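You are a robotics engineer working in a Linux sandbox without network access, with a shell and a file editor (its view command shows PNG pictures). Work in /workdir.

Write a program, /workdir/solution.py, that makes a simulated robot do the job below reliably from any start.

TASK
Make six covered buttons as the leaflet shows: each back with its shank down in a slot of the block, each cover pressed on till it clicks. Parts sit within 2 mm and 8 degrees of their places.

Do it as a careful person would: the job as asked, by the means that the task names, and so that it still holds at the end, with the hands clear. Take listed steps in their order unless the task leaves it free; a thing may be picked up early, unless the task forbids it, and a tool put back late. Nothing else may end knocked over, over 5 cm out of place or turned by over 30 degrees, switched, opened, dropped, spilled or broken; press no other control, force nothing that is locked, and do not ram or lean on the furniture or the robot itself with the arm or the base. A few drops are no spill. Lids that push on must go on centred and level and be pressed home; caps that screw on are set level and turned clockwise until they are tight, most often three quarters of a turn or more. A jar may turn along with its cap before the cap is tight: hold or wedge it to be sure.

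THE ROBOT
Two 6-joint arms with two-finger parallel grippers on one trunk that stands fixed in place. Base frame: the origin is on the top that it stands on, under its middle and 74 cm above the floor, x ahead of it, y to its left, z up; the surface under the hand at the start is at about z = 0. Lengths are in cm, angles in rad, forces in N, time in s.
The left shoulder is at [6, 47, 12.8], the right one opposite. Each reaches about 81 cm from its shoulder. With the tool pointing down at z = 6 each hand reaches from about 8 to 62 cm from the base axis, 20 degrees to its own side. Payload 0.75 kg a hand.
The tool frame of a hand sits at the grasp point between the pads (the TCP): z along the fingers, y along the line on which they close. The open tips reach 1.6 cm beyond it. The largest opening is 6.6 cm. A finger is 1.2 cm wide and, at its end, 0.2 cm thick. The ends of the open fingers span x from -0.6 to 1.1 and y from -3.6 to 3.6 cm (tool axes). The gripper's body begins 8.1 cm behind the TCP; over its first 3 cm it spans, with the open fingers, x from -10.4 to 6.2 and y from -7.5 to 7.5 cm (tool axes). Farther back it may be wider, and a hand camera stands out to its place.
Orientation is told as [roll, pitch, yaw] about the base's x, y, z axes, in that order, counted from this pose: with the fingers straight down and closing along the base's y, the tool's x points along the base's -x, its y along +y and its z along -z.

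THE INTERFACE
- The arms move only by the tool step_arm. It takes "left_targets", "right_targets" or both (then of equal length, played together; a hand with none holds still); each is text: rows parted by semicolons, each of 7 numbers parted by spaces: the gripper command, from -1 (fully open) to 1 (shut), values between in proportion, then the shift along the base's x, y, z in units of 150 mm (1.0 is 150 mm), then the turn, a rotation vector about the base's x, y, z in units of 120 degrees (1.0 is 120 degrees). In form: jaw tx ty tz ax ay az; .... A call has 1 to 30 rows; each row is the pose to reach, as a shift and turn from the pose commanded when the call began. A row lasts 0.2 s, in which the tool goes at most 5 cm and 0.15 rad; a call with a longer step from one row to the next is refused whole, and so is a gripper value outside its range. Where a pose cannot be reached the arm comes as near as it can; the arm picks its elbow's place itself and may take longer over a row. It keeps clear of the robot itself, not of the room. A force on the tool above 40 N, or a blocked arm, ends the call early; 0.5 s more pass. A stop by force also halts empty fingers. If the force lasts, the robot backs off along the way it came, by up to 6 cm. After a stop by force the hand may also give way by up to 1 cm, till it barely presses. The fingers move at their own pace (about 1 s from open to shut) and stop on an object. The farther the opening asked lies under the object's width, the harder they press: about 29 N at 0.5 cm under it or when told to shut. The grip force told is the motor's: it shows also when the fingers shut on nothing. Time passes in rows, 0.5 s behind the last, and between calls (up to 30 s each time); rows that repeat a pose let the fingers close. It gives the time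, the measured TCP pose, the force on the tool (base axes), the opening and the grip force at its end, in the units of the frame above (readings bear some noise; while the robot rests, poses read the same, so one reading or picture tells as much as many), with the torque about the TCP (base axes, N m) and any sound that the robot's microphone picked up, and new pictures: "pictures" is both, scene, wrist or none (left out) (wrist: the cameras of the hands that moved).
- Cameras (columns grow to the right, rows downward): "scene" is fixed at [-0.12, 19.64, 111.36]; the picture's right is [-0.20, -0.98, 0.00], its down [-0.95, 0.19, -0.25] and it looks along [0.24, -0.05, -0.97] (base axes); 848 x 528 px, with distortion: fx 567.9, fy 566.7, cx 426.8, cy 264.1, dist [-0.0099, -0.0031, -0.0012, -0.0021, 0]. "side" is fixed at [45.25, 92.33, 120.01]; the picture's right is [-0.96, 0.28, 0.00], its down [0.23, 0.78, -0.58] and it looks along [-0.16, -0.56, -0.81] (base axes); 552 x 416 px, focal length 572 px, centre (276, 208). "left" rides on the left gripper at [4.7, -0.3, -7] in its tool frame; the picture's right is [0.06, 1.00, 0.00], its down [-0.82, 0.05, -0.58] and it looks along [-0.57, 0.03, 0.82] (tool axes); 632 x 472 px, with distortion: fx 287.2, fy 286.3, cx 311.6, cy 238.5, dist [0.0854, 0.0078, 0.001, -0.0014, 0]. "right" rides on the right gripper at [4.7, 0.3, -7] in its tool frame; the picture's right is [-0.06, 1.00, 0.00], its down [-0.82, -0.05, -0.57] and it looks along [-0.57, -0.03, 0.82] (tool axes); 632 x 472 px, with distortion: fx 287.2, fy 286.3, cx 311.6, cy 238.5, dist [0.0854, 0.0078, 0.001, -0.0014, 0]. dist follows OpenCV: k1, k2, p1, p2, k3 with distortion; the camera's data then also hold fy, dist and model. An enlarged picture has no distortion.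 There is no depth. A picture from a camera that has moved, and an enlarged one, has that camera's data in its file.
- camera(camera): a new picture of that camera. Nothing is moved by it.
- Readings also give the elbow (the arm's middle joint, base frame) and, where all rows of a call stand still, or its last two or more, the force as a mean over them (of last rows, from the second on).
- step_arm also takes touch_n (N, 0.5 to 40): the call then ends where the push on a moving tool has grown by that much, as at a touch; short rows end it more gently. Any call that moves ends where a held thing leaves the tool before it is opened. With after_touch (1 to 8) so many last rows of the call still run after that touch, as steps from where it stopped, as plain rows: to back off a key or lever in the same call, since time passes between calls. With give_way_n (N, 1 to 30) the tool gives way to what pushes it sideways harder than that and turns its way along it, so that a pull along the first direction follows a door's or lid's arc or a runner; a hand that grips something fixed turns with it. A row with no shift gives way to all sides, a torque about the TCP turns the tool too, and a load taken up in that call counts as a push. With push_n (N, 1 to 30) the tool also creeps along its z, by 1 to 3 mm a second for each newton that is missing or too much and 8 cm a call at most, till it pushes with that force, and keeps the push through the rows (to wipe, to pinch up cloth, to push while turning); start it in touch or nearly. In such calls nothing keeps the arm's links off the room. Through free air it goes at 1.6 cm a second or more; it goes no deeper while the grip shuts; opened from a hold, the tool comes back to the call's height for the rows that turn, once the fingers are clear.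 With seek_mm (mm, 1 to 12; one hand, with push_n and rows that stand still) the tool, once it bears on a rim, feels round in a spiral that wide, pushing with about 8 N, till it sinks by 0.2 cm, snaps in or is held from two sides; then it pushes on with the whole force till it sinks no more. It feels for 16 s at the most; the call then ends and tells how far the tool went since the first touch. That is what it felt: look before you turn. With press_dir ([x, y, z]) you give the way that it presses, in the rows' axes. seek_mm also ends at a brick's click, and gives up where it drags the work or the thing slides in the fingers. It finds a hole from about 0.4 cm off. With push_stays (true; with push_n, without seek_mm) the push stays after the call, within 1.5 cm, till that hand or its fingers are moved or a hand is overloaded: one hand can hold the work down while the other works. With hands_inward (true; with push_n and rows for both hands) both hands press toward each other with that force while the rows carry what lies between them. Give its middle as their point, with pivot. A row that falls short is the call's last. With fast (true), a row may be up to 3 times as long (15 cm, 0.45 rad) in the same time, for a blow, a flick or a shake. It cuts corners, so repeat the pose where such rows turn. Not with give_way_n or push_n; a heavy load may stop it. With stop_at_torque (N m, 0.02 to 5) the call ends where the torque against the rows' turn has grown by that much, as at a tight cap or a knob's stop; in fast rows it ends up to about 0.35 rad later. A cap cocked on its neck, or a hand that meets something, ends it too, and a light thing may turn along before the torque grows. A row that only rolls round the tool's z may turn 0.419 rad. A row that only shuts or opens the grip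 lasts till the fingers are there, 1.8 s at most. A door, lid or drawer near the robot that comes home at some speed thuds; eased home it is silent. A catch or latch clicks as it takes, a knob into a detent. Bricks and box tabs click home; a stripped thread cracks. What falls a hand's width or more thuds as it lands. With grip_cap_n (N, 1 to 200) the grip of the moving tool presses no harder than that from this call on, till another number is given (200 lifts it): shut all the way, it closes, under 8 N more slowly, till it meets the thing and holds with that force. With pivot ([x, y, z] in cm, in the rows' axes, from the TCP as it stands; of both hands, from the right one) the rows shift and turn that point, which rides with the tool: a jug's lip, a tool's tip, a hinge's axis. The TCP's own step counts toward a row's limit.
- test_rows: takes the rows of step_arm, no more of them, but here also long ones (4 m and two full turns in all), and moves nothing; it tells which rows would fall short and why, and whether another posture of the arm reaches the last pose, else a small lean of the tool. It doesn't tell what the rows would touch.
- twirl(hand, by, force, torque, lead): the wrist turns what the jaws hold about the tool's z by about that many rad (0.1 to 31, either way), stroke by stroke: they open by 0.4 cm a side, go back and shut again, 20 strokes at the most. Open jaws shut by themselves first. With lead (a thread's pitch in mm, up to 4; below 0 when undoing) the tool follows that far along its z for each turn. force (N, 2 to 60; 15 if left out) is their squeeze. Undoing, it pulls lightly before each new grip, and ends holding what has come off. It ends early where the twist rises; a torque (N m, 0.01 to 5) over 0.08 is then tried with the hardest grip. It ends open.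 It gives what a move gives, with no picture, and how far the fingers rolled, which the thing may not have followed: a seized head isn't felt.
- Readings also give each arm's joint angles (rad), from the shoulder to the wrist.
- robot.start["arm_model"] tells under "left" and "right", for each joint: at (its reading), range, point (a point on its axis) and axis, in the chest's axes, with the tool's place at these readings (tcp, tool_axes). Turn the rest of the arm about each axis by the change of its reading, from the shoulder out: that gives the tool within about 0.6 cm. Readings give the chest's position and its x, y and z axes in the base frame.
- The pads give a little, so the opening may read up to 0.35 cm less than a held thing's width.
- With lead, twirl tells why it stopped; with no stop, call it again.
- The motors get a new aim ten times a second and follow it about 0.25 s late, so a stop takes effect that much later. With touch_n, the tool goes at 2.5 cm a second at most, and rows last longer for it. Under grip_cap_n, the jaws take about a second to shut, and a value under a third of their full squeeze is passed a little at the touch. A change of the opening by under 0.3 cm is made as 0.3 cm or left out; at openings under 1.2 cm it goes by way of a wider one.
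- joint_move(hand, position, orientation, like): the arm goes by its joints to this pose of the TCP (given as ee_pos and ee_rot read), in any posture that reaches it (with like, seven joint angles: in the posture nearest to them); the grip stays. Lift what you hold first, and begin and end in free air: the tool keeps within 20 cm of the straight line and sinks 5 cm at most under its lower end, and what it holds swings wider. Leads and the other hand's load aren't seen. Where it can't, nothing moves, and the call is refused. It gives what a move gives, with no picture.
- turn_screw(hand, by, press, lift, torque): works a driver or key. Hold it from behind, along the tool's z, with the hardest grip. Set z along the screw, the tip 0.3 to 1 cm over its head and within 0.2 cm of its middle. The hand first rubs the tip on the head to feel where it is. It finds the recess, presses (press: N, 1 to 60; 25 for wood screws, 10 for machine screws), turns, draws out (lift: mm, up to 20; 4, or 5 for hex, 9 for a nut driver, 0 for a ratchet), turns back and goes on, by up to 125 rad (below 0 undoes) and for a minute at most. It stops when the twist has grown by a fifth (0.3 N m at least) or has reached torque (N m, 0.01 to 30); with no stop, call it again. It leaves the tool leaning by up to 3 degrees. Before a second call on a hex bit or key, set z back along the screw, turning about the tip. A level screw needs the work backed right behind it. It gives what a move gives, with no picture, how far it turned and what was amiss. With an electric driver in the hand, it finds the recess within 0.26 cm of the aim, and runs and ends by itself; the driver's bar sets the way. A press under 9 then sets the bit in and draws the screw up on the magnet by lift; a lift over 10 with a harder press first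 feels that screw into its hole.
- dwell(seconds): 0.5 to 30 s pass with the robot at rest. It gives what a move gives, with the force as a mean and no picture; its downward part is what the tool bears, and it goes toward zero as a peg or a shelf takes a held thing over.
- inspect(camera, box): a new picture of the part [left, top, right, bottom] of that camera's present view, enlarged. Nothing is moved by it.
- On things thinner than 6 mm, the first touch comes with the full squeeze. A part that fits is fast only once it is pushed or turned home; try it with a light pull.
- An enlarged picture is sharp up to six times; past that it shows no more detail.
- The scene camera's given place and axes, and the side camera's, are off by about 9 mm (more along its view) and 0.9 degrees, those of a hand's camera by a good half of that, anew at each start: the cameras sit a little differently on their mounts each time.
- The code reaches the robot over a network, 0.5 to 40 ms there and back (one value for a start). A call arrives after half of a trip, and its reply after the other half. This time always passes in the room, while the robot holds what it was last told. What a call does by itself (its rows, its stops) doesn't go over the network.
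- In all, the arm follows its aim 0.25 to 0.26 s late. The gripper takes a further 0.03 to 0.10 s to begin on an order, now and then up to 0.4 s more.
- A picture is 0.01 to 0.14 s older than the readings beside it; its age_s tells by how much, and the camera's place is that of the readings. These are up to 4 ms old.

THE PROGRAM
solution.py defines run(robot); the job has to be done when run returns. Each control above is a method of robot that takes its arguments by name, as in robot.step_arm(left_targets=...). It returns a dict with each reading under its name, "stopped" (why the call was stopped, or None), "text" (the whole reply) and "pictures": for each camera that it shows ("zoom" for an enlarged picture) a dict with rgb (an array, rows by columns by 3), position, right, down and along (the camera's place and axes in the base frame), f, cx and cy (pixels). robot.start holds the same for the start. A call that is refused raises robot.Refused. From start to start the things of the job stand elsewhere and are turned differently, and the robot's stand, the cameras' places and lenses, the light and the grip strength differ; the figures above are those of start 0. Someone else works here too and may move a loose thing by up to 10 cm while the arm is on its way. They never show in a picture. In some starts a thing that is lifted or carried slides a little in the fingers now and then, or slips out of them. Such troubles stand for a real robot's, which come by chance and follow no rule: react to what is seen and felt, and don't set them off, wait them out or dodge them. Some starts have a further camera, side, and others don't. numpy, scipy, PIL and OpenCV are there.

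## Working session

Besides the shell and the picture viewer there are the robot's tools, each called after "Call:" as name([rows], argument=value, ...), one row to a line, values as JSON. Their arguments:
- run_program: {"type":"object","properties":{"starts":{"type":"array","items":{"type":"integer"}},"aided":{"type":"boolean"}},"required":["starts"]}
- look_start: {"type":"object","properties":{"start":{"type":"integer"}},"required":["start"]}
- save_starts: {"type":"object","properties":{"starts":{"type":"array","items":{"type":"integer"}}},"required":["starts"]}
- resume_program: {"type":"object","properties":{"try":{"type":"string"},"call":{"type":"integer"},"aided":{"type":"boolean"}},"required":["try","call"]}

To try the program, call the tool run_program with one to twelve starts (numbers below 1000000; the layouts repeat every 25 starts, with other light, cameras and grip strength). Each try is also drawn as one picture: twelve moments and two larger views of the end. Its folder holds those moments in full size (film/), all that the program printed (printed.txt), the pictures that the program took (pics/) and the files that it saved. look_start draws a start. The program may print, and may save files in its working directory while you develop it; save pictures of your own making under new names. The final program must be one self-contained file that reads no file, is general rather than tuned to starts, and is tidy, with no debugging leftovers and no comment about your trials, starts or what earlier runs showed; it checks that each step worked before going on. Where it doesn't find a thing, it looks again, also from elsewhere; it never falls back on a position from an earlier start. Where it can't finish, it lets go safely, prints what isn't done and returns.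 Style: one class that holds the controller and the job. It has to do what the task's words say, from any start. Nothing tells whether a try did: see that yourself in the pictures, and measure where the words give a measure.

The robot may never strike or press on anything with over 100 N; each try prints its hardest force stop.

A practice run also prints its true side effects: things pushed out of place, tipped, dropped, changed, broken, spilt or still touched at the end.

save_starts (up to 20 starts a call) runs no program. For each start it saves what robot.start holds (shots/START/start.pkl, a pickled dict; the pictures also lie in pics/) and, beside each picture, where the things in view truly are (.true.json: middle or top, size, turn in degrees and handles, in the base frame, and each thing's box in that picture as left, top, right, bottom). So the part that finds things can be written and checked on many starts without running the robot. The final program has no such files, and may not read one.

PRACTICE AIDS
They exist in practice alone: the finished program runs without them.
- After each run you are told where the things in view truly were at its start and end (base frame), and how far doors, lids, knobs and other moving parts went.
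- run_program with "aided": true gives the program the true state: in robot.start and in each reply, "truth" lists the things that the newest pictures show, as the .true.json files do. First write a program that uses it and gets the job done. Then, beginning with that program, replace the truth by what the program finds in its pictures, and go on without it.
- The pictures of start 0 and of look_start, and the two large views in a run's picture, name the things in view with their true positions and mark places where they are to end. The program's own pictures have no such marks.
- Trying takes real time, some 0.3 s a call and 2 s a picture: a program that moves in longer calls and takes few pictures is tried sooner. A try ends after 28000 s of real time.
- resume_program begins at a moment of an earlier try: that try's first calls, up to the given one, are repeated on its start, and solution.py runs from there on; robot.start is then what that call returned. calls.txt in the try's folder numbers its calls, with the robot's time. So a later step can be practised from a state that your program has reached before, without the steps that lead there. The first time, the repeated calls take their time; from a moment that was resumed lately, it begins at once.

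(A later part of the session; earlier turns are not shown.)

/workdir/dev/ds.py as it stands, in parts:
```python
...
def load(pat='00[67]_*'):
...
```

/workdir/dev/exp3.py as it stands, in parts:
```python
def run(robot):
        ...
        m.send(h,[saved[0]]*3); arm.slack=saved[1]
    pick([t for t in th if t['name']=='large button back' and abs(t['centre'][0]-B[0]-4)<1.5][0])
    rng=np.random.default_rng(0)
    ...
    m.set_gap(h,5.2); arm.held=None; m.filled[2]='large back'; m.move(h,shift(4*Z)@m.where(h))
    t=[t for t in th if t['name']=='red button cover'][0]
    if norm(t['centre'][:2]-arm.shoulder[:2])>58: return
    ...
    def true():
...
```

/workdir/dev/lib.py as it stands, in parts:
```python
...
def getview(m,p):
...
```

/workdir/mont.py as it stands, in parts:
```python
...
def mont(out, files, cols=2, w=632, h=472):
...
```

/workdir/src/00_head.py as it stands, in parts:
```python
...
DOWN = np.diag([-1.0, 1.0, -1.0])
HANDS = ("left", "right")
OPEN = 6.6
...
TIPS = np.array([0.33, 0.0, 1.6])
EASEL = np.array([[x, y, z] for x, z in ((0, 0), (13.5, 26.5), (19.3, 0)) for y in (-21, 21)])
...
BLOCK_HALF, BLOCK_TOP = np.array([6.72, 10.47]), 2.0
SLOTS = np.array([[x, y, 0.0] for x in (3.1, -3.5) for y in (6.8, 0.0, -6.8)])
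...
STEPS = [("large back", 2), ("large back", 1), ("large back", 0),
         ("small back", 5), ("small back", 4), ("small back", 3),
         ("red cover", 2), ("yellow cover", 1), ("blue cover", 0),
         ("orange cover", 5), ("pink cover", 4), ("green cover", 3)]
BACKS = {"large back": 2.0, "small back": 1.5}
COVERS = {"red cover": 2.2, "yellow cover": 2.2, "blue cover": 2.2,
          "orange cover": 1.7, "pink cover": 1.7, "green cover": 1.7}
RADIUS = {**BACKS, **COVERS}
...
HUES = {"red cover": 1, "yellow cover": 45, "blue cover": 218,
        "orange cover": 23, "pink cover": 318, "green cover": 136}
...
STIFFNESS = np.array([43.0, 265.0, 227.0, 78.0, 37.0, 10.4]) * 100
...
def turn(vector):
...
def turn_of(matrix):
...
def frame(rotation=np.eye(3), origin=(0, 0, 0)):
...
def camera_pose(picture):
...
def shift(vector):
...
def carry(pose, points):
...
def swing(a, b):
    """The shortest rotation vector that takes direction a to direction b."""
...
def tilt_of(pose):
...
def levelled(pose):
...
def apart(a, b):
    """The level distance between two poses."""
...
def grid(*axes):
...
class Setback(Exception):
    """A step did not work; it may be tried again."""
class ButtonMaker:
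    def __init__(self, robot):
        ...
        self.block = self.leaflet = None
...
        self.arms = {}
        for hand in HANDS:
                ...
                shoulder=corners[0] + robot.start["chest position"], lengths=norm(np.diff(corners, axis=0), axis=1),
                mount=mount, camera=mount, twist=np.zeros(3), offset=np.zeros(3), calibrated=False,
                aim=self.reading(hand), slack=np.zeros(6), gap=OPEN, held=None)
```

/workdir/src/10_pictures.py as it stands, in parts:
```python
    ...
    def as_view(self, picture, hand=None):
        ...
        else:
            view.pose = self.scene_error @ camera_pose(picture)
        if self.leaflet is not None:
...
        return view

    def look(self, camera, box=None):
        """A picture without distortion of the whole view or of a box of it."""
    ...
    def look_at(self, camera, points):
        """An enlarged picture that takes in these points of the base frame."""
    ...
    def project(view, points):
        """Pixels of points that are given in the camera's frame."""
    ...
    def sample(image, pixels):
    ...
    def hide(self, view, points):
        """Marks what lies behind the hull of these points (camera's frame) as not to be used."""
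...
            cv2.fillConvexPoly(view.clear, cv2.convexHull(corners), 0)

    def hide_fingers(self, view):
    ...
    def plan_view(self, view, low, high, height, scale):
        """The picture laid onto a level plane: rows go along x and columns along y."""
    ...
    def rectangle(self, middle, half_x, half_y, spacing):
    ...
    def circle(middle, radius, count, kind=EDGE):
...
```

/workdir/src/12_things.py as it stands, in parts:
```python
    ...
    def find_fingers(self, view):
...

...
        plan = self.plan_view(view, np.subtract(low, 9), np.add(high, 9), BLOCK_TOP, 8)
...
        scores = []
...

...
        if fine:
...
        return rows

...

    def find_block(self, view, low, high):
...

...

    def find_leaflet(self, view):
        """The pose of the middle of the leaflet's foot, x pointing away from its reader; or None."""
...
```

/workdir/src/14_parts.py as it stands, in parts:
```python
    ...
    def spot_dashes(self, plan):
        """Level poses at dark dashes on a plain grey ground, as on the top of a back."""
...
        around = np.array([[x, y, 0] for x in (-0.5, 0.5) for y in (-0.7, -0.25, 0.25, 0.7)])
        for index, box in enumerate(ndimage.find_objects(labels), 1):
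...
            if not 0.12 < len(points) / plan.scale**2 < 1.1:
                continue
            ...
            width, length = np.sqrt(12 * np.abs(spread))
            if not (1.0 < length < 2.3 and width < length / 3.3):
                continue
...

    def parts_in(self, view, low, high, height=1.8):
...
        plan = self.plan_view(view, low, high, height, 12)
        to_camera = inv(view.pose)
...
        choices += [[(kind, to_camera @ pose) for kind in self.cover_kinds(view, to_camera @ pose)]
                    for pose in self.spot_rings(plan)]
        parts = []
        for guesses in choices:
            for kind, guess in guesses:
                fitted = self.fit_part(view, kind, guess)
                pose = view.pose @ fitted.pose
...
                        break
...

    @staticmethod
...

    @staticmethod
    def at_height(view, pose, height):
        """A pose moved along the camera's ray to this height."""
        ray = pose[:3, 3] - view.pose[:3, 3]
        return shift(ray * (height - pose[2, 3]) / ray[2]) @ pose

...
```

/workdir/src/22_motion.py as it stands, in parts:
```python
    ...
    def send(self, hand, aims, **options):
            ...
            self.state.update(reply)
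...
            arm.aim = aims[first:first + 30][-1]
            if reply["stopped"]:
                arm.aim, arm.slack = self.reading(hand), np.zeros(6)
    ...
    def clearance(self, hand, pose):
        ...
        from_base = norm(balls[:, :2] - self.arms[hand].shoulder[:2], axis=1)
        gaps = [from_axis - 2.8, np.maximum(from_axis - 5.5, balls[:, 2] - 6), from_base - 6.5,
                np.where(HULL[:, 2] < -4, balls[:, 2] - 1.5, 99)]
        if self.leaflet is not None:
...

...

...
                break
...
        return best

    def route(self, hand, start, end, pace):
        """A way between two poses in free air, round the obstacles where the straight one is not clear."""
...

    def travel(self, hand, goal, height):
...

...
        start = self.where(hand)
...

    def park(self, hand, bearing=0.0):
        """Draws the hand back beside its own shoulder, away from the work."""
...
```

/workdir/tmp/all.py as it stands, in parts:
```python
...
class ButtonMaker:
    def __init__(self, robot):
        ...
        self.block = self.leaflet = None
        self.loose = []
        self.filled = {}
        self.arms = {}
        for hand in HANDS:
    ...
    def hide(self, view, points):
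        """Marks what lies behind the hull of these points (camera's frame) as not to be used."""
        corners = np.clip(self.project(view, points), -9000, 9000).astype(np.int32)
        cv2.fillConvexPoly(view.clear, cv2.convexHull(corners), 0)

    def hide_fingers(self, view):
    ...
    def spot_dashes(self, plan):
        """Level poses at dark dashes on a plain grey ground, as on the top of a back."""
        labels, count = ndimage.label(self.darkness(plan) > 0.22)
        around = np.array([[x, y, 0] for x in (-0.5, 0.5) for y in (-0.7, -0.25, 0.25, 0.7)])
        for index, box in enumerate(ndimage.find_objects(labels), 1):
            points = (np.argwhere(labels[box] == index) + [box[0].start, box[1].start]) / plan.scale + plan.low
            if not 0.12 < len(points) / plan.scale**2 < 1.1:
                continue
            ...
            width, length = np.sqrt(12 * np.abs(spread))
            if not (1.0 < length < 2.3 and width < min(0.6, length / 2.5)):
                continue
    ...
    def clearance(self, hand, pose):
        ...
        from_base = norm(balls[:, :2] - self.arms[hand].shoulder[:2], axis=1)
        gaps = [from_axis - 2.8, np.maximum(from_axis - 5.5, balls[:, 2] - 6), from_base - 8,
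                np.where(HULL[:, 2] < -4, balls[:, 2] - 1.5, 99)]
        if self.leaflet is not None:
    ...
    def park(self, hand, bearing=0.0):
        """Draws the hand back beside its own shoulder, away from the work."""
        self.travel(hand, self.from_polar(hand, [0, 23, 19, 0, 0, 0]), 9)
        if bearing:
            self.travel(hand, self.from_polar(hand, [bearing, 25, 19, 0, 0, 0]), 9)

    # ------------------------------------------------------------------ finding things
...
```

View /workdir/tmp/m.png

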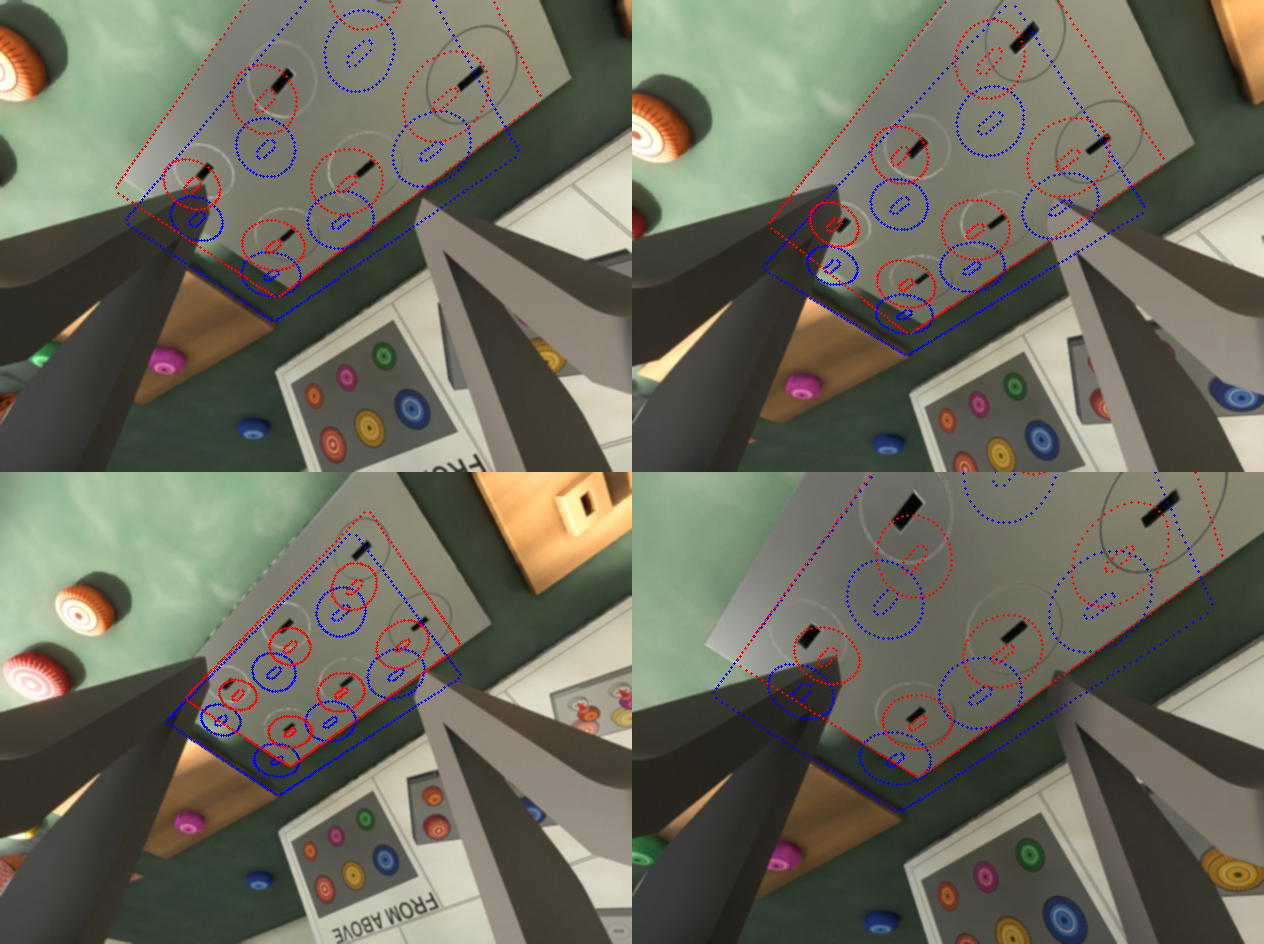

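```bash
cd /workdir && python3 - <<'EOF'
p='src/00_head.py'; s=open(p).read()
s=s.replace('''        self.loose = []
        self.filled = {}
''','''        self.boards, self.loose, self.failed_grasps = [], [], []
        self.filled, self.pressed, self.clicked = {}, set(), False
''')
s=s.replace("OPEN = 6.6\n","OPEN = 6.6\nCARRY_HEIGHT, FREE_HEIGHT = 7.0, 12.0\n")
s=s.replace("mount=mount, camera=mount, twist","mount=mount, camera=mount, twist")
open(p,'w').write(s)

p='src/12_things.py'; s=open(p).read()
a=s.index("    def find_block("); b=s.index("    def find_leaflet(")
s=s[:a]+'''    def block_guesses(self, view, low, high):
        """The likeliest rough poses of the block within an area, from the pattern of its slots."""
        plan = self.plan_view(view, np.subtract(low, 9), np.add(high, 9), BLOCK_TOP, 8)
        smooth, dark = cv2.blur(plan.rgb, (9, 9)), self.darkness(plan)
        marks = cv2.GaussianBlur(dark * (np.ptp(smooth, axis=2) < 0.4 * (smooth.max(2) + 10)), (0, 0), 1.5)
        marks = cv2.GaussianBlur(cv2.dilate(marks, np.ones((7, 7))), (0, 0), 2.0) - 1.5 * cv2.blur(dark, (33, 33))
        places = grid(np.arange(low[0], high[0], 0.25), np.arange(low[1], high[1], 0.25))
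        yaws = np.radians(np.arange(-45, 46, 3))
        eye = view.pose[:3, 3]
        spread = np.array([[1 + 0.8 * (slot in self.filled) / (eye[2] - 2.8)] for slot in range(len(SLOTS))])
        scores = []
        for yaw in yaws:
            slots = eye[:2] + spread * (places[:, None] + (SLOTS @ turn(yaw * Z).T - eye)[:, :2])
            scores.append(self.sample(marks, ((slots - plan.low) * plan.scale)[..., ::-1]).mean(1))
        best, best_yaws = np.max(scores, 0), yaws[np.argmax(scores, 0)]
        for _ in range(8):
            place, yaw = places[best.argmax()], best_yaws[best.argmax()]
            yield frame(turn(yaw * Z), [*place, BLOCK_TOP])
            if self.block is not None:
                yield frame(self.block[:3, :3], [*place, BLOCK_TOP])
            best[norm(places - place, axis=1) < 2] = -1

    def block_outline(self, eye, fine):
        """What shows of the block and the parts in it from a point in the block's frame."""
        rows = [self.rectangle(0, *BLOCK_HALF, 0.3)] + [self.rectangle(slot, 0.27, 0.67, 0.25) for slot in SLOTS]
        if fine:
            rows += [self.circle(slot, 2.173 if slot[0] > 0 else 1.672, 48, 0.055) for slot in SLOTS]
        rows = np.vstack(rows)
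        for slot in sorted(self.filled, key=lambda slot: -norm(SLOTS[slot] - eye)):
            kind = self.filled[slot]
            top = SLOTS[slot] + SHAPES[kind].seat * Z
            for height in np.linspace(0, top[2], 3):
                rise = ((height - rows[:, 2]) / (eye[2] - rows[:, 2]))[:, None]
                rows = rows[norm(rows[:, :2] + rise * (eye[:2] - rows[:, :2]) - top[:2], axis=1) > RADIUS[kind] + 0.08]
            own = self.part_outline(kind, eye - top, 2 if fine else 0)[::4]
            rows = np.vstack([rows, own + [*top, 0, 0, 0, 0]])
        return rows

    def fit_block(self, view, guess, rough):
        """Fits the block from a pose that may be off by rough; gives it in the base frame."""
        pose = inv(view.pose) @ guess
        scale = view.focal[0] / max(norm(pose[:3, 3]), 11)
        if rough > 0.3:
            reaches = [max(2, rough * share * scale) for share in (1, 0.7, 0.4, 0.25)]
            pose = self.fit(view, pose, lambda eye: self.block_outline(eye, False), reaches, (rough, 0.05)).pose
        reaches = [max(1.5, reach * scale) for reach in (0.25, 0.15, 0.08, 0.06)]
        fitted = self.fit(view, pose, lambda eye: self.block_outline(eye, True), reaches, (rough / 2, rough / 20))
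        fitted.pose = view.pose @ fitted.pose
        fitted.share *= min(1, fitted.shown / 0.08)
        return fitted

    def find_block(self, view, low, high):
        """The block's pose as a picture shows it within an area; or None."""
        best = Record(share=0.55, pose=None)
        for guess in self.block_guesses(view, low, high):
            best = max(best, self.fit_block(view, guess, 0.9), key=lambda fitted: fitted.share)
            if best.share > 0.82:
                break
        return best.pose

    def find_boards(self, view):
        """The outlines of the wooden boards."""
        plan = self.plan_view(view, *AREA, 0.8, 2)
        hue, saturation, _ = cv2.split(cv2.cvtColor(plan.rgb / 255, cv2.COLOR_RGB2HSV))
        wood = ndimage.binary_fill_holes((hue > 10) & (hue < 50) & (saturation > 0.3))
        labels, count = ndimage.label(ndimage.binary_opening(wood, np.ones((9, 9))))
        patches = [np.argwhere(labels == index + 1) / plan.scale + plan.low for index in range(count)]
        return [cv2.boxPoints(cv2.minAreaRect(patch.astype(np.float32))) for patch in patches if len(patch) > 500]

'''+s[b:]
open(p,'w').write(s)

p='src/00_head.py'; s=open(p).read()
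s=s.replace('''HUES =''','''# Heights: of the part, of its top over the block when home, and from its top down to where it is gripped.
SHAPES = {**dict.fromkeys(BACKS, Record(height=1.6, seat=0.8, grip=0.5)),
          **dict.fromkeys(COVERS, Record(height=1.4, seat=1.5, grip=0.9))}
HUES =''')
s=s.replace('''BLOCK_HALF,''','''AREA = np.array([[4.0, -36.0], [64.0, 72.0]])
BLOCK_HALF,''',1)
open(p,'w').write(s)

p='src/14_parts.py'; s=open(p).read()
s=s.replace('''        labels, count = ndimage.label(self.darkness(plan) > 0.22)
''','''        dark = self.darkness(plan)
        labels, _ = ndimage.label(dark > 0.2)
''')
s=s.replace('''            points = (np.argwhere(labels[box] == index) + [box[0].start, box[1].start]) / plan.scale + plan.low
''','''            mark = dark[box] * (labels[box] == index)
            points = (np.argwhere(mark > mark.max() / 2) + [box[0].start, box[1].start]) / plan.scale + plan.low
''')
s=s.replace("width < min(0.6, length / 2.5)","width < length / 3.3")
a=s.index("    def parts_in(")
s=s[:a]+'''    def parts_in(self, view, low, high, height=1.8):
        """All backs and covers that a picture shows within an area at about this height."""
        plan = self.plan_view(view, low, high, height, 12)
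        to_camera = inv(view.pose)
        choices = [[(kind, to_camera @ pose @ frame(turn(tilt * Y))) for tilt in (0, 0.5, -0.5, 0.85, -0.85)
                    for kind in BACKS] for pose in self.spot_dashes(plan)]
        choices += [[(kind, to_camera @ pose) for kind in self.cover_kinds(view, to_camera @ pose)]
                    for pose in self.spot_rings(plan)]
        parts = []
        for guesses in choices:
            for kind, guess in guesses:
                fitted = self.fit_part(view, kind, guess)
                pose = view.pose @ fitted.pose
                merit = fitted.share - 0.1 * ((pose[2, 3] - height) / (1.2 + 0.06 * guess[2, 3])) ** 4
                if fitted.shown > 0.5 and pose[2, 2] > 0.4 and merit > 0.6:
                    pose = pose if view.hand else self.at_height(view, pose, height)
                    parts.append(Record(kind=kind, pose=pose, merit=merit))
                    if merit > 0.85:
                        break
        return self.distinct(sorted(parts, key=lambda part: -part.merit))

    @staticmethod
    def distinct(parts):
        """Of parts that were seen at one place, the first."""
        return [part for index, part in enumerate(parts)
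                if all(apart(part.pose, other.pose) > 2.0 for other in parts[:index])]

    @staticmethod
    def at_height(view, pose, height):
        """A pose moved along the camera's ray to this height."""
        ray = pose[:3, 3] - view.pose[:3, 3]
        return shift(ray * (height - pose[2, 3]) / ray[2]) @ pose

    def refit(self, view, kind, pose):
        """The pose of a part that is known to lie near this one, turned as nearly like it as can be; or None."""
        fitted = self.fit_part(view, kind, inv(view.pose) @ pose)
        found = [Record(kind=kind, pose=view.pose @ fitted.pose, merit=fitted.share * (fitted.shown > 0.4))]
        if found[0].merit < 0.78:
            found += self.parts_in(view, pose[:2, 3] - 3, pose[:2, 3] + 3, pose[2, 3])
        best = max((part for part in found if part.kind == kind), key=lambda part: part.merit)
        if best.merit < 0.6:
            return None
        x, y, _ = best.pose[:3, :3].T @ pose[:3, 0]
        return best.pose @ frame(turn((np.pi * (x < 0) if kind in BACKS else np.arctan2(y, x)) * Z))
'''
open(p,'w').write(s)

p='src/10_pictures.py'; s=open(p).read()
s=s.replace('''            view.pose = self.scene_error @ camera_pose(picture)
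''','''            view.pose = self.scene_error @ camera_pose(picture)
        if self.leaflet is not None:
            corners = carry(inv(view.pose) @ self.leaflet, EASEL)
            inside = (corners + np.linspace(0, 1, 20)[:, None, None, None] * (corners[:, None] - corners)).reshape(-1, 3)
            self.hide(view, inside[inside[:, 2] > 1])
''')
s=s.replace('''        corners = np.clip(self.project(view, points), -9000, 9000).astype(np.int32)
        cv2.fillConvexPoly(view.clear, cv2.convexHull(corners), 0)
''','''        if len(points):
            corners = np.clip(self.project(view, points), -30000, 30000).astype(np.int32)
            cv2.fillConvexPoly(view.clear, cv2.convexHull(corners), 0)
''')
open(p,'w').write(s)

p='src/22_motion.py'; s=open(p).read()
s=s.replace('''            arm.aim = aims[first:first + 30][-1]
''','''            self.clicked |= any(sound in str(reply.get("heard")) for sound in ("snap", "click"))
            arm.aim = aims[first:first + 30][-1]
''')
s=s.replace("from_base - 8,\n","from_base - 6.5,\n")
a=s.index("    def route(")
s=s[:a]+'''    def strain(self, hand, pose):
        """How awkward a tool pose is, by the joints' limits and the room around; infinite if not possible."""
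        above = shift(max(0, CARRY_HEIGHT - pose[2, 3]) * Z) @ pose
        room = self.clearance(hand, pose) if self.reachable(hand, pose) and self.reachable(hand, above) else -9
        if room < -0.5:
            return np.inf
        tight = not (self.reachable(hand, pose, 0.15) and self.reachable(hand, above, 0.15))
        return tight + max(0, 2.8 - room) ** 2 + 0.1 * abs(self.to_polar(hand, pose)[5])

    def easiest(self, hand, options):
        """Of pairs of a cost and a tool pose, the one whose cost and strain together are least."""
        best = (np.inf, None)
        for cost, pose in sorted(options, key=lambda option: option[0]):
            if cost >= best[0]:
                break
            best = min(best, (cost + self.strain(hand, pose), pose), key=lambda option: option[0])
        return best

'''+s[a:]
a=s.index("    def travel("); b=s.index("    def park(")
s=s[:a]+'''    def travel(self, hand, goal, height):
        """Rises to this height as far as the arm reaches, goes over to the goal and comes down on it."""
        def raised(pose):
            poses = [shift(lift * Z) @ pose for lift in np.arange(height - pose[2, 3], 0, -0.5)]
            return next((higher for higher in poses if self.reachable(hand, higher)), pose)

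        if goal is None:
            raise Setback(f"the place is out of the {hand} hand's reach")
        start = self.where(hand)
        way = self.route(hand, raised(start), raised(goal), 2.5 if self.arms[hand].held else 3.5)
        rise = self.line(hand, start, raised(start), 1.5)
        self.follow(hand, rise + rise[-1:] + way + way[-1:] + self.line(hand, way[-1], goal, 2.0))

'''+s[b:]
s=s.replace('''        self.travel(hand, self.from_polar(hand, [0, 23, 19, 0, 0, 0]), 9)
        if bearing:
            self.travel(hand, self.from_polar(hand, [bearing, 25, 19, 0, 0, 0]), 9)
''','''        goal = self.from_polar(hand, [bearing, 24, 19, 0, 0, 0])
        if norm((self.where(hand) - goal)[:3, 3]) > 3:
            self.travel(hand, goal, FREE_HEIGHT)
''')
open(p,'w').write(s)
EOF
cat > src/30_survey.py <<'EOF'

    # ------------------------------------------------------------------ finding things

    def seat(self, kind, slot):
        """The pose of a part that is home at this slot."""
        return self.block @ shift(SLOTS[slot] + SHAPES[kind].seat * Z)

    def body(self, kind, margin):
        """Points that enclose a part, a back's shank left out."""
        radius = RADIUS[kind]
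        rims = [(radius, 0), (radius, -0.8)] if kind in BACKS else [(radius / 2, 0), (radius, -0.4), (radius, -1.4)]
        return np.vstack([self.circle(height * Z, size + margin, 24)[:, :3] for size, height in rims])

    def outlook(self, hand, point, distance):
        """The cost and the pose for pointing the tool at a point from this far."""
        bearing = turn(self.to_polar(hand, frame(DOWN, point))[0] * Z)
        return self.easiest(hand, [
            (3 * np.hypot(x, y), frame(bearing @ turn([x, y, 0]) @ turn(roll * Z) @ DOWN, point) @ shift(-distance * Z))
            for x, y, roll in grid([0, -0.25, 0.25], [0, 0.3, -0.25, -0.45, -0.65], np.arange(-2.4, 2.5, 0.6))])

    def calibrate(self, hand):
        """Finds the hand's camera from its fingers, and the hand's true pose from the block."""
        arm = self.arms[hand]
        for spot, distance in (([-2, 0, 0], 12), ([-4, -4, 0], 10), ([-5, 3, 0], 15), ([0, -7, 0], 8)):
            self.travel(hand, self.outlook(hand, carry(self.block, spot), distance)[1], FREE_HEIGHT)
            camera = self.find_fingers(self.look(hand))
            if camera is None:
                continue
            arm.camera, arm.calibrated = camera, hand == "right"
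            seen = self.find_block(self.look(hand), self.block[:2, 3] - 7, self.block[:2, 3] + 7)
            if seen is not None:
                self.learn(hand, self.block @ inv(seen) @ self.where(hand))
                arm.calibrated = True
                break
        if not arm.calibrated:
            raise Setback(f"the {hand} camera does not make out its fingers and the block")
        if hand == "left":
            # The arm knows places on the table better than the scene camera does.
            mend = shift(-arm.offset * [1, 1, 0])
            self.block, self.leaflet, self.scene_error = mend @ self.block, mend @ self.leaflet, mend @ self.scene_error
            arm.offset[:2] = 0

    def find_fixtures(self):
        """Clears the scene camera's view and finds the block, the leaflet and the boards."""
        self.park("right")
        self.park("left", 1.3)
        view = self.look_at("scene", grid([14, 48], [-6, 34], [BLOCK_TOP]))
        seen = self.find_block(view, [15, -10], [48, 38])
        if seen is not None:
            seen = self.at_height(view, levelled(seen), BLOCK_TOP)
            if self.block is None or apart(seen, self.block) > 1:
                self.block = seen
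        if self.block is None:
            raise Setback("the block is not to be seen")
        view = self.look("scene")
        leaflet, self.boards = self.find_leaflet(view), self.find_boards(view)
        if leaflet is None and self.leaflet is None:
            raise Setback("the leaflet is not to be seen")
        self.leaflet = self.leaflet if leaflet is None else leaflet

    def survey(self):
        """Takes stock of everything on the table and in the block."""
        self.find_fixtures()
        if not all(arm.calibrated for arm in self.arms.values()):
            for hand in HANDS:
                self.calibrate(hand)
                self.park(hand)
            self.find_fixtures()
        parts, size = [], np.ptp(AREA, axis=0) / [2, 3]
        for low in AREA[0] + size * grid(range(2), range(3)) - 2:
            high = low + size + 4
            parts += self.parts_in(self.look_at("scene", grid(*zip(low, high), [1.5])), low, high)
        self.loose = self.distinct(sorted(parts, key=lambda part: -part.merit))
        missed = [(kind, slot) for slot, kind in self.filled.items()
                  if all(apart(part.pose, self.seat(kind, slot)) > 3.5 for part in self.loose)]
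        self.note([])
        for kind, slot in missed:
            self.check_slot(kind, slot)

    def note(self, parts):
        """Brings the list of loose parts up to date with newly seen ones."""
        self.loose = [part for part in self.distinct(parts + self.loose)
                      if not any(part.kind == kind and apart(part.pose, self.seat(kind, slot)) < 2
                                 for slot, kind in self.filled.items())]

    def glance(self, hand, point, span):
        """The parts that the hand's camera shows round a point."""
        parts = self.parts_in(self.look(hand), point[:2] - span, point[:2] + span, self.ground(point) + 1.7)
        self.note(parts)
        return [part for part in self.loose if any(part is seen for seen in parts)]

    def sweep(self, kind):
        """Looks for a part with the hands' cameras, first where the scene camera's view may be blocked."""
        beside_leaflet = carry(self.leaflet, grid([8], [-26, 26], [1]))
        for point in [*beside_leaflet, *grid([13], [0], [1]), *grid([32, 18, 48], range(-24, 67, 15), [1])]:
            hand = "left" if point[1] > 0 else "right"
            pose = self.outlook(hand, point, 12)[1]
            if pose is not None:
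                self.make_way_for(hand)
                self.travel(hand, pose, FREE_HEIGHT)
                if any(part.kind == kind for part in self.glance(hand, point, 16)):
                    return

    def make_way_for(self, hand):
        self.park(HANDS[hand == "left"])
        self.arms[hand].gap = OPEN

    def from_block(self, point):
        """The level distance of a point from the block's edge; negative over the block."""
        return np.max(np.abs(carry(inv(self.block), point)[:2]) - BLOCK_HALF)

    def from_boards(self, point):
        place = float(point[0]), float(point[1])
        return min((-cv2.pointPolygonTest(board, place, True) for board in self.boards), default=99)

    def ground(self, point):
        return BLOCK_TOP if self.from_block(point) < 0 else 0.8 * (self.from_boards(point) < 0)

    def track_block(self, view):
        """Corrects the hand's height and lean, and the block's place, by a picture of the left camera."""
        arm, tool = self.arms["left"], self.where("left")
        masked = Record(**{**vars(view), "clear": view.clear.copy()})
        if arm.held:
            self.hide(masked, carry(inv(arm.camera) @ arm.held.pose, self.body(arm.held.kind, 0.06)))
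        fitted = self.fit_block(masked, self.block, 0.3)
        if fitted.share < 0.75:
            fitted = max(fitted, self.fit_block(masked, self.block, 0.9), key=lambda fit: fit.share)
        if fitted.share < 0.5:
            raise Setback("the block is not where it was")
        pivot = shift(tool[:3, 3])
        mend = pivot @ frame(turn(swing(fitted.pose[:3, 2], Z))) @ inv(pivot)
        mend = shift((BLOCK_TOP - (mend @ fitted.pose)[2, 3]) * Z) @ mend
        self.block, view.pose = mend @ fitted.pose, mend @ view.pose
        self.learn("left", mend @ tool)

    def check_slot(self, kind, slot):
        """Looks whether this part sits in this slot; gives how high over home it sits, or None."""
        self.make_way_for("left")
        above = self.outlook("left", self.seat(kind, slot)[:3, 3], 6)[1]
        if apart(self.where("left"), self.seat(kind, slot)) < 2:
            above = shift((9 - self.where("left")[2, 3]) * Z) @ self.where("left")
        self.travel("left", above, 9)
        view = self.look("left")
        self.filled[slot] = kind
        self.track_block(view)
        seen = self.refit(view, kind, self.seat(kind, slot))
        if seen is not None:
            rise = (seen - self.seat(kind, slot))[2, 3]
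            slack = 1 if kind in BACKS or slot in self.pressed else 1.8
            if apart(seen, self.seat(kind, slot)) < 0.2 * slack and tilt_of(seen) < 0.13 * slack and rise < 0.35 * slack:
                self.note([])
                return rise
        self.pressed.discard(slot)
        self.filled[slot] = next(back for back, place in STEPS if place == slot)
        if kind in BACKS:
            del self.filled[slot]
        return None
EOF
cat > src/40_job.py <<'EOF'

    # ------------------------------------------------------------------ taking and putting down

    def elbow_room(self, point, ignored=None):
        """How far a point near the table is from other parts and from the edges that rise above it."""
        things = [(part.kind, part.pose) for part in self.loose if part is not ignored]
        things += [(kind, self.seat(kind, slot)) for slot, kind in self.filled.items()]
        gaps = [norm((pose[:3, 3] - point)[:2]) - RADIUS[kind] for kind, pose in things if pose[2, 3] > point[2] - 0.8]
        gaps += [self.from_block(point)] if point[2] < BLOCK_TOP else []
        gaps += [self.from_boards(point)] if point[2] < 0.8 else []
        return min(gaps, default=99)

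    def plan_grasp(self, hand, part):
        """The cost and the tool pose of the best grasp of a part by its rim."""
        middle = part.pose @ shift(-SHAPES[part.kind].grip * Z)
        failed = [pose for pose in self.failed_grasps if apart(pose, part.pose) < 4]
        now, options = self.where(hand), []
        for angle in np.arange(24) * np.pi / 12:
            turned = middle @ frame(turn(angle * Z))
            tips = carry(turned, np.outer([-1, 1], (RADIUS[part.kind] + 0.8) * Y) - 0.3 * Z)
            cost = 2 * np.clip(1.6 - min(self.elbow_room(tip, part) for tip in tips), 0, 3) + 6 * abs(turned[2, 1])
            cost += 1.5 * abs(np.sin(angle)) * (part.kind in BACKS)
            cost += sum(1.5 * max(0, -turned[:3, 0] @ pose[:3, 0]) + abs(turned[:3, 1] @ pose[:3, 1]) for pose in failed)
            cost += 0.3 * (1 + turned[:3, 0] @ now[:3, 0]) * (apart(now, part.pose) < 6)
            for pitch, side in grid([0, -0.15, 0.15, -0.3, 0.3, -0.45, 0.45, -0.6, 0.6], [0, -0.1, 0.1]):
                pose = turned @ frame(turn(pitch * Y) @ turn(side * X) @ DOWN) @ shift(0.3 * Z - TIPS)
                options.append((cost + 3 * abs(pitch) + 6 * pitch**2 + 25 * abs(side), pose))
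        return self.easiest(hand, options)

    def holds(self, hand):
        held = self.arms[hand].held
        return bool(held) and abs(self.state[hand + "_finger_gap"] + 0.1 - 2 * RADIUS[held.kind]) < 0.45

    def pick(self, hand, part):
        """Looks at a part from close by, grips it by its rim and lifts it."""
        arm, kind = self.arms[hand], part.kind
        self.make_way_for(hand)
        self.travel(hand, shift(4.5 * Z) @ self.plan_grasp(hand, part)[1], FREE_HEIGHT)
        seen = [other for other in self.glance(hand, part.pose[:3, 3], 8) if apart(other.pose, part.pose) < 3]
        if not any(other.kind == kind for other in seen):
            raise Setback(f"the {kind} is not where it was seen")
        part = next(other for other in seen if other.kind == kind)
        grasp = self.plan_grasp(hand, part)[1]
        if grasp is None:
            raise Setback(f"the {kind} is out of the {hand} hand's reach")
        arm.gap = 2 * RADIUS[kind] + 1.5
        self.travel(hand, grasp @ shift(-2 * Z), CARRY_HEIGHT)
        pose = self.refit(self.look_at(hand, carry(part.pose, self.body(kind, 1.0))), kind, part.pose)
        if pose is None:
            raise Setback(f"the {kind} is gone from under the hand")
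        grasp = pose @ inv(part.pose) @ grasp
        self.move(hand, grasp @ shift(-1.3 * Z), within=0.25)
        self.move(hand, grasp)
        for attempt in range(6):
            miss = (grasp - self.where(hand))[:3, 3]
            miss[2] *= attempt < 3
            if abs(miss @ grasp[:3, 1]) < 0.07 and norm(miss) < 0.14:
                break
            self.nudge(hand, 0.8 * miss)
        if (self.where(hand) - grasp)[2, 3] > 0.35:
            raise Setback(f"the fingers do not get down beside the {kind}")
        arm.held = Record(kind=kind, pose=inv(self.where(hand)) @ pose)
        self.set_gap(hand, 0)
        if not self.holds(hand):
            self.release(hand)
            raise Setback(f"the fingers did not close on the {kind}")
        self.loose = [other for other in self.loose if other is not part]
        self.move(hand, shift(1.6 * Z) @ self.where(hand), 0.5)

    def release(self, hand):
        arm = self.arms[hand]
        gap, arm.held = 2 * RADIUS[arm.held.kind] + 1.3, None
        self.set_gap(hand, gap)
        self.move(hand, shift(2.5 * Z) @ self.where(hand))

    def lay_down(self, hand):
        """Puts the held part on a free, even spot that the left hand reaches."""
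        held, options = self.arms[hand].held, []
        shape, now = SHAPES[held.kind], self.where(hand)
        for spot in grid(np.arange(12, 44, 1.5), np.arange(-10, 62 if hand == "left" else 16, 1.5), [0]):
            spot[2] = self.ground(spot)
            room = min(self.elbow_room(spot), self.from_block(spot), abs(self.from_boards(spot)))
            stretch = max(0, norm((spot - self.arms["left"].shoulder)[:2]) - 56)
            if room > 2.6 and stretch < 7:
                cost = 1.5 * max(0, 4.6 - room) + 0.5 * stretch + 3 * spot[2] + 0.02 * norm(spot - now[:3, 3])
                options += [(cost + 0.3 * max(0, 15 - norm(spot)),
                             frame(turn(yaw * Z), spot + shape.height * Z) @ inv(held.pose))
                            for yaw in np.arange(12) * np.pi / 6]
        goal = self.easiest(hand, options)[1]
        if goal is None:
            raise Setback(f"there is no free spot for the {held.kind}")
        self.travel(hand, shift(1.8 * Z) @ goal, CARRY_HEIGHT)
        self.move(hand, shift(0.8 * Z) @ goal)
        start = self.where(hand)[2, 3]
        for step in range(1, 7):
            self.nudge(hand, -0.35 * Z, 2)
            if self.where(hand)[2, 3] > start - 0.35 * step + 0.3:
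                break
        self.note([Record(kind=held.kind, pose=self.where(hand) @ held.pose, merit=1.0)])
        self.release(hand)

    def take(self, part):
        """Gets a part into the left hand; where that can't reach it, the right one passes it over the table."""
        costs = {hand: self.plan_grasp(hand, part)[0] + 1.5 * (hand == "right") for hand in HANDS}
        hand = min(costs, key=costs.get)
        if costs[hand] == np.inf:
            self.failed_grasps.append(part.pose)
            raise Setback(f"neither hand reaches the {part.kind}")
        try:
            self.pick(hand, part)
        except Setback:
            self.failed_grasps.append(self.where(hand))
            raise
        if hand == "right":
            self.lay_down(hand)
            if self.plan_grasp("left", self.loose[0])[1] is None:
                raise Setback(f"the left hand does not reach the {part.kind}")
            self.pick("left", self.loose[0])

    def fetch(self, kind):
        def failures(part):
            return sum(apart(pose, part.pose) < 4 for pose in self.failed_grasps)

        if not any(part.kind == kind and failures(part) < 2 for part in self.loose):
            self.sweep(kind)
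        parts = [part for part in self.loose if part.kind == kind]
        if not parts:
            raise Setback(f"no {kind} is to be seen")
        self.take(min(parts, key=lambda part: (failures(part), part.merit < 0.7, apart(part.pose, self.block))))

    # ------------------------------------------------------------------ assembling

    def feel_in(self, slot):
        """Centres the held part just over its seat and touches down lightly; tells whether it went in."""
        held = self.arms["left"].held
        foot = -SHAPES[held.kind].height * Z
        depth = 0.8 if held.kind in BACKS else 0.7

        def miss():
            return carry(self.where("left") @ held.pose, foot) - carry(self.seat(held.kind, slot), foot + depth * Z)

        for _ in range(3):
            for _ in range(8):
                *level, height = miss()
                if norm(level) < 0.06 and height < 0.4:
                    break
                self.nudge("left", [*(-0.7 * np.array(level)), 0 if 0.08 < height < 0.35 else 0.22 - height])
            asked = 0.3
            self.nudge("left", -(miss()[2] + asked) * Z, 3)
            if miss()[2] > -0.22 and norm(miss()[:2]) < 0.16:
                self.nudge("left", -miss() * [1, 1, 0] - 0.22 * Z)
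                asked += 0.22
            if miss()[2] < -0.22 or self.clicked:
                self.nudge("left", (asked - depth - 0.1) * Z, 3)
                return True
            self.nudge("left", (asked + 0.2) * Z)
        return False

    def insert(self, slot):
        """Sets the held back into a slot, or the held cover onto the back there, and lets go."""
        arm = self.arms["left"]
        kind = arm.held.kind

        def goal(lift, yaw):
            return shift(lift * Z) @ self.seat(kind, slot) @ frame(turn(yaw * Z)) @ inv(arm.held.pose)

        def measure():
            view = self.look("left")
            pose = self.refit(view, kind, self.where("left") @ arm.held.pose)
            if pose is None or not self.holds("left"):
                raise Setback(f"the {kind} does not sit well in the fingers")
            arm.held.pose = inv(self.where("left")) @ pose
            self.track_block(view)

        yaws = np.arange(0, 2 * np.pi, np.pi if kind in BACKS else np.pi / 12)
        yaw = min(yaws, key=lambda yaw: self.strain("left", goal(0, yaw)))
        self.travel("left", goal(2.8, yaw), CARRY_HEIGHT)
        measure()
        self.clicked = False
        for _ in range(4):
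            if self.strain("left", goal(0, yaw)) == np.inf:
                raise Setback(f"the {kind} can't be set in as it is held")
            self.move("left", goal(1.4, yaw))
            measure()
            if self.feel_in(slot):
                if self.clicked and kind in COVERS:
                    self.pressed.add(slot)
                return self.release("left")
        raise Setback(f"the {kind} does not go in")

    def press(self, kind, slot, rise):
        """Presses on the middle of a cover with the shut fingers, harder and harder till it clicks."""
        arm = self.arms["left"]
        top, now = self.seat(kind, slot)[:3, 3] + rise * Z, self.where("left")
        poses = [frame(turn(yaw * Z) @ DOWN, top) @ shift(-TIPS) for yaw in np.arange(24) * np.pi / 12]
        touch = self.easiest("left", [(0.3 * norm(turn_of(pose @ inv(now))), pose) for pose in poses])[1]
        if touch is None:
            raise Setback(f"the fingers can't be set on the {kind}")
        self.set_gap("left", 0)
        self.move("left", shift(0.7 * Z) @ touch, within=0.2)
        self.clicked = False
        self.nudge("left", (touch - self.where("left"))[:3, 3] - 0.3 * Z, 4)
        # Each joint is commanded as far beyond its place as its share of a straight push needs.
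        q, rest = self.joints("left", self.reading("left")), arm.aim
        give = self.levers("left", q).T @ -Z / STIFFNESS
        pushes = [self.forward("left", q + force * give) @ inv(self.forward("left", q)) @ rest
                  for force in range(0, 33, 4)]
        for count in range(1, len(pushes)):
            clicked = self.clicked
            self.send("left", [pushes[count]] * 3)
            if clicked or apart(self.where("left"), touch) > 0.8:
                break
        self.send("left", pushes[count::-2] + [rest])
        self.move("left", shift(2 * Z) @ touch)
        if self.clicked:
            self.pressed.add(slot)

    def do_step(self, kind, slot):
        if self.filled.get(slot) != kind:
            for part in self.loose:
                if part.kind != kind and self.from_block(part.pose[:3, 3]) < 0 and part.merit > 0.7:
                    if apart(part.pose, self.seat(kind, slot)) < RADIUS[kind] + RADIUS[part.kind] + 1.5:
                        self.take(part)
                        self.lay_down("left")
            self.fetch(kind)
            self.insert(slot)
        rise = self.check_slot(kind, slot)
        if rise is not None and not self.is_done(kind, slot):
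            self.press(kind, slot, rise)
            rise = self.check_slot(kind, slot)
        if not self.is_done(kind, slot):
            raise Setback(f"the {kind} is not home")

    def is_done(self, kind, slot):
        return slot in (self.filled if kind in BACKS else self.pressed)

    def let_go(self):
        """Empties both hands, putting down what they still hold."""
        for hand, arm in self.arms.items():
            if arm.held:
                self.send(hand, [arm.aim] * 5)
                if self.state[hand + "_finger_gap"] > 0.5:
                    self.lay_down(hand)
                else:
                    self.release(hand)

    def make_buttons(self):
        tries, in_doubt = dict.fromkeys(STEPS, 0), True
        while True:
            open_steps = [(kind, slot) for kind, slot in STEPS if not self.is_done(kind, slot)
                          and tries[kind, slot] < 7 and (kind in BACKS or slot in self.filled)]
            if not open_steps:
                break
            tries[open_steps[0]] += 1
            try:
                if in_doubt:
                    self.let_go()
                    self.survey()
                    in_doubt = False
                self.do_step(*open_steps[0])
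            except (Setback, self.robot.Refused) as trouble:
                print(f"Setback: {trouble}.")
                in_doubt = True
        for action in (self.let_go, lambda: self.park("left"), lambda: self.park("right")):
            try:
                action()
            except (Setback, self.robot.Refused) as trouble:
                print(f"Setback: {trouble}.")
        undone = [f"{kind} (slot {slot + 1})" for kind, slot in STEPS if not self.is_done(kind, slot)]
        print("Not done: " + ", ".join(undone) if undone else "All six buttons are made.")


def run(robot):
    ButtonMaker(robot).make_buttons()
EOF
cat > dev/test_scene.py <<'EOF'
from lib import *
import time
ims=[]
for s,d in load():
    m=ButtonMaker(Record(start=d['start'])); P=d['pics']; t0=time.time()
    al={(t['name'],tuple(t['centre'])):t for p in P[:7] for t in p['truth']}; th=[t for t in al.values() if t['name'].endswith(('button back','button cover'))]
    B=[p for p in P if p['tag']=='block'][0]['block']
    v=getview(m,P[0]); m.block=next(m.block_guesses(v,[15,-10],[48,38]))
    m.scene_error=shift(B+2*Z-m.block[:3,3]); m.block=shift(B+2*Z); sv=getview(m,P[0]); m.leaflet=m.find_leaflet(sv); m.boards=m.find_boards(sv)
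    parts=[]
    for p,(cx,cy) in zip([p for p in P if p['tag']=='tile'],grid([20,48],[-17,16,49])): parts+=m.parts_in(getview(m,p),[cx-17,cy-20],[cx+17,cy+20])
    parts=m.distinct(sorted(parts,key=lambda p:-p.merit)); out=[]
    for p in parts:
        t=min(th,key=lambda t:norm(t['centre'][:2]-p.pose[:2,3])); e=norm(t['centre'][:2]-p.pose[:2,3])
        if e>2 or t['name'].replace('button ','')!=p.kind: out.append(f'WRONG {p.kind} {p.pose[:2,3].round()} {p.merit:.2f}')
        else:
            t['hit']=p.merit
            if abs(np.degrees(tilt_of(p.pose))-t['tilt'])>12: out.append(f"tilt {p.kind} {np.degrees(tilt_of(p.pose)):.0f}/{t['tilt']}")
    out+=[f"MISS {t['name']} {t['centre']} {t['tilt']}" for t in th if 'hit' not in t]
    print(s,round(time.time()-t0),'min',round(min(t.get('hit',1) for t in th),2),out)
    pl=m.plan_view(sv,*AREA,.8,3); im=np.ascontiguousarray(pl.rgb[:,:,::-1]).astype('uint8')
    for b in m.boards: cv2.polylines(im,[((b-pl.low)*3)[:,::-1].astype(np.int32)],True,(0,0,255))
    ims.append(im[::-1,::-1])
mont('/workdir/tmp/m.png',ims,4,324,180)
EOF
cd dev && python3 test_scene.py
```

```text
2 3 min 0.69 []
3 3 min 0.73 ['tilt large back 13/0', 'MISS large button back [56.6, 41.7, 0.8] 0']
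8 2 min 0.82 []
9 3 min 0.76 ['tilt small back 28/0', 'tilt small back 15/0', 'WRONG large back [30. 19.] 0.71']
10 3 min 0.77 []
13 3 min 0.68 ['tilt large back 15/0', 'tilt large back 16/0', 'tilt small back 26/0']
15 2 min 0.72 ['tilt small back 16/0', 'tilt small back 13/0', 'tilt large back 29/0']
19 3 min 0.83 []
22 2 min 0.76 ['tilt large back 13/0', 'tilt large back 17/0']
24 2 min 0.72 ['tilt small back 13/0', 'MISS large button back [30.8, 47.8, 1.6] 24']
```

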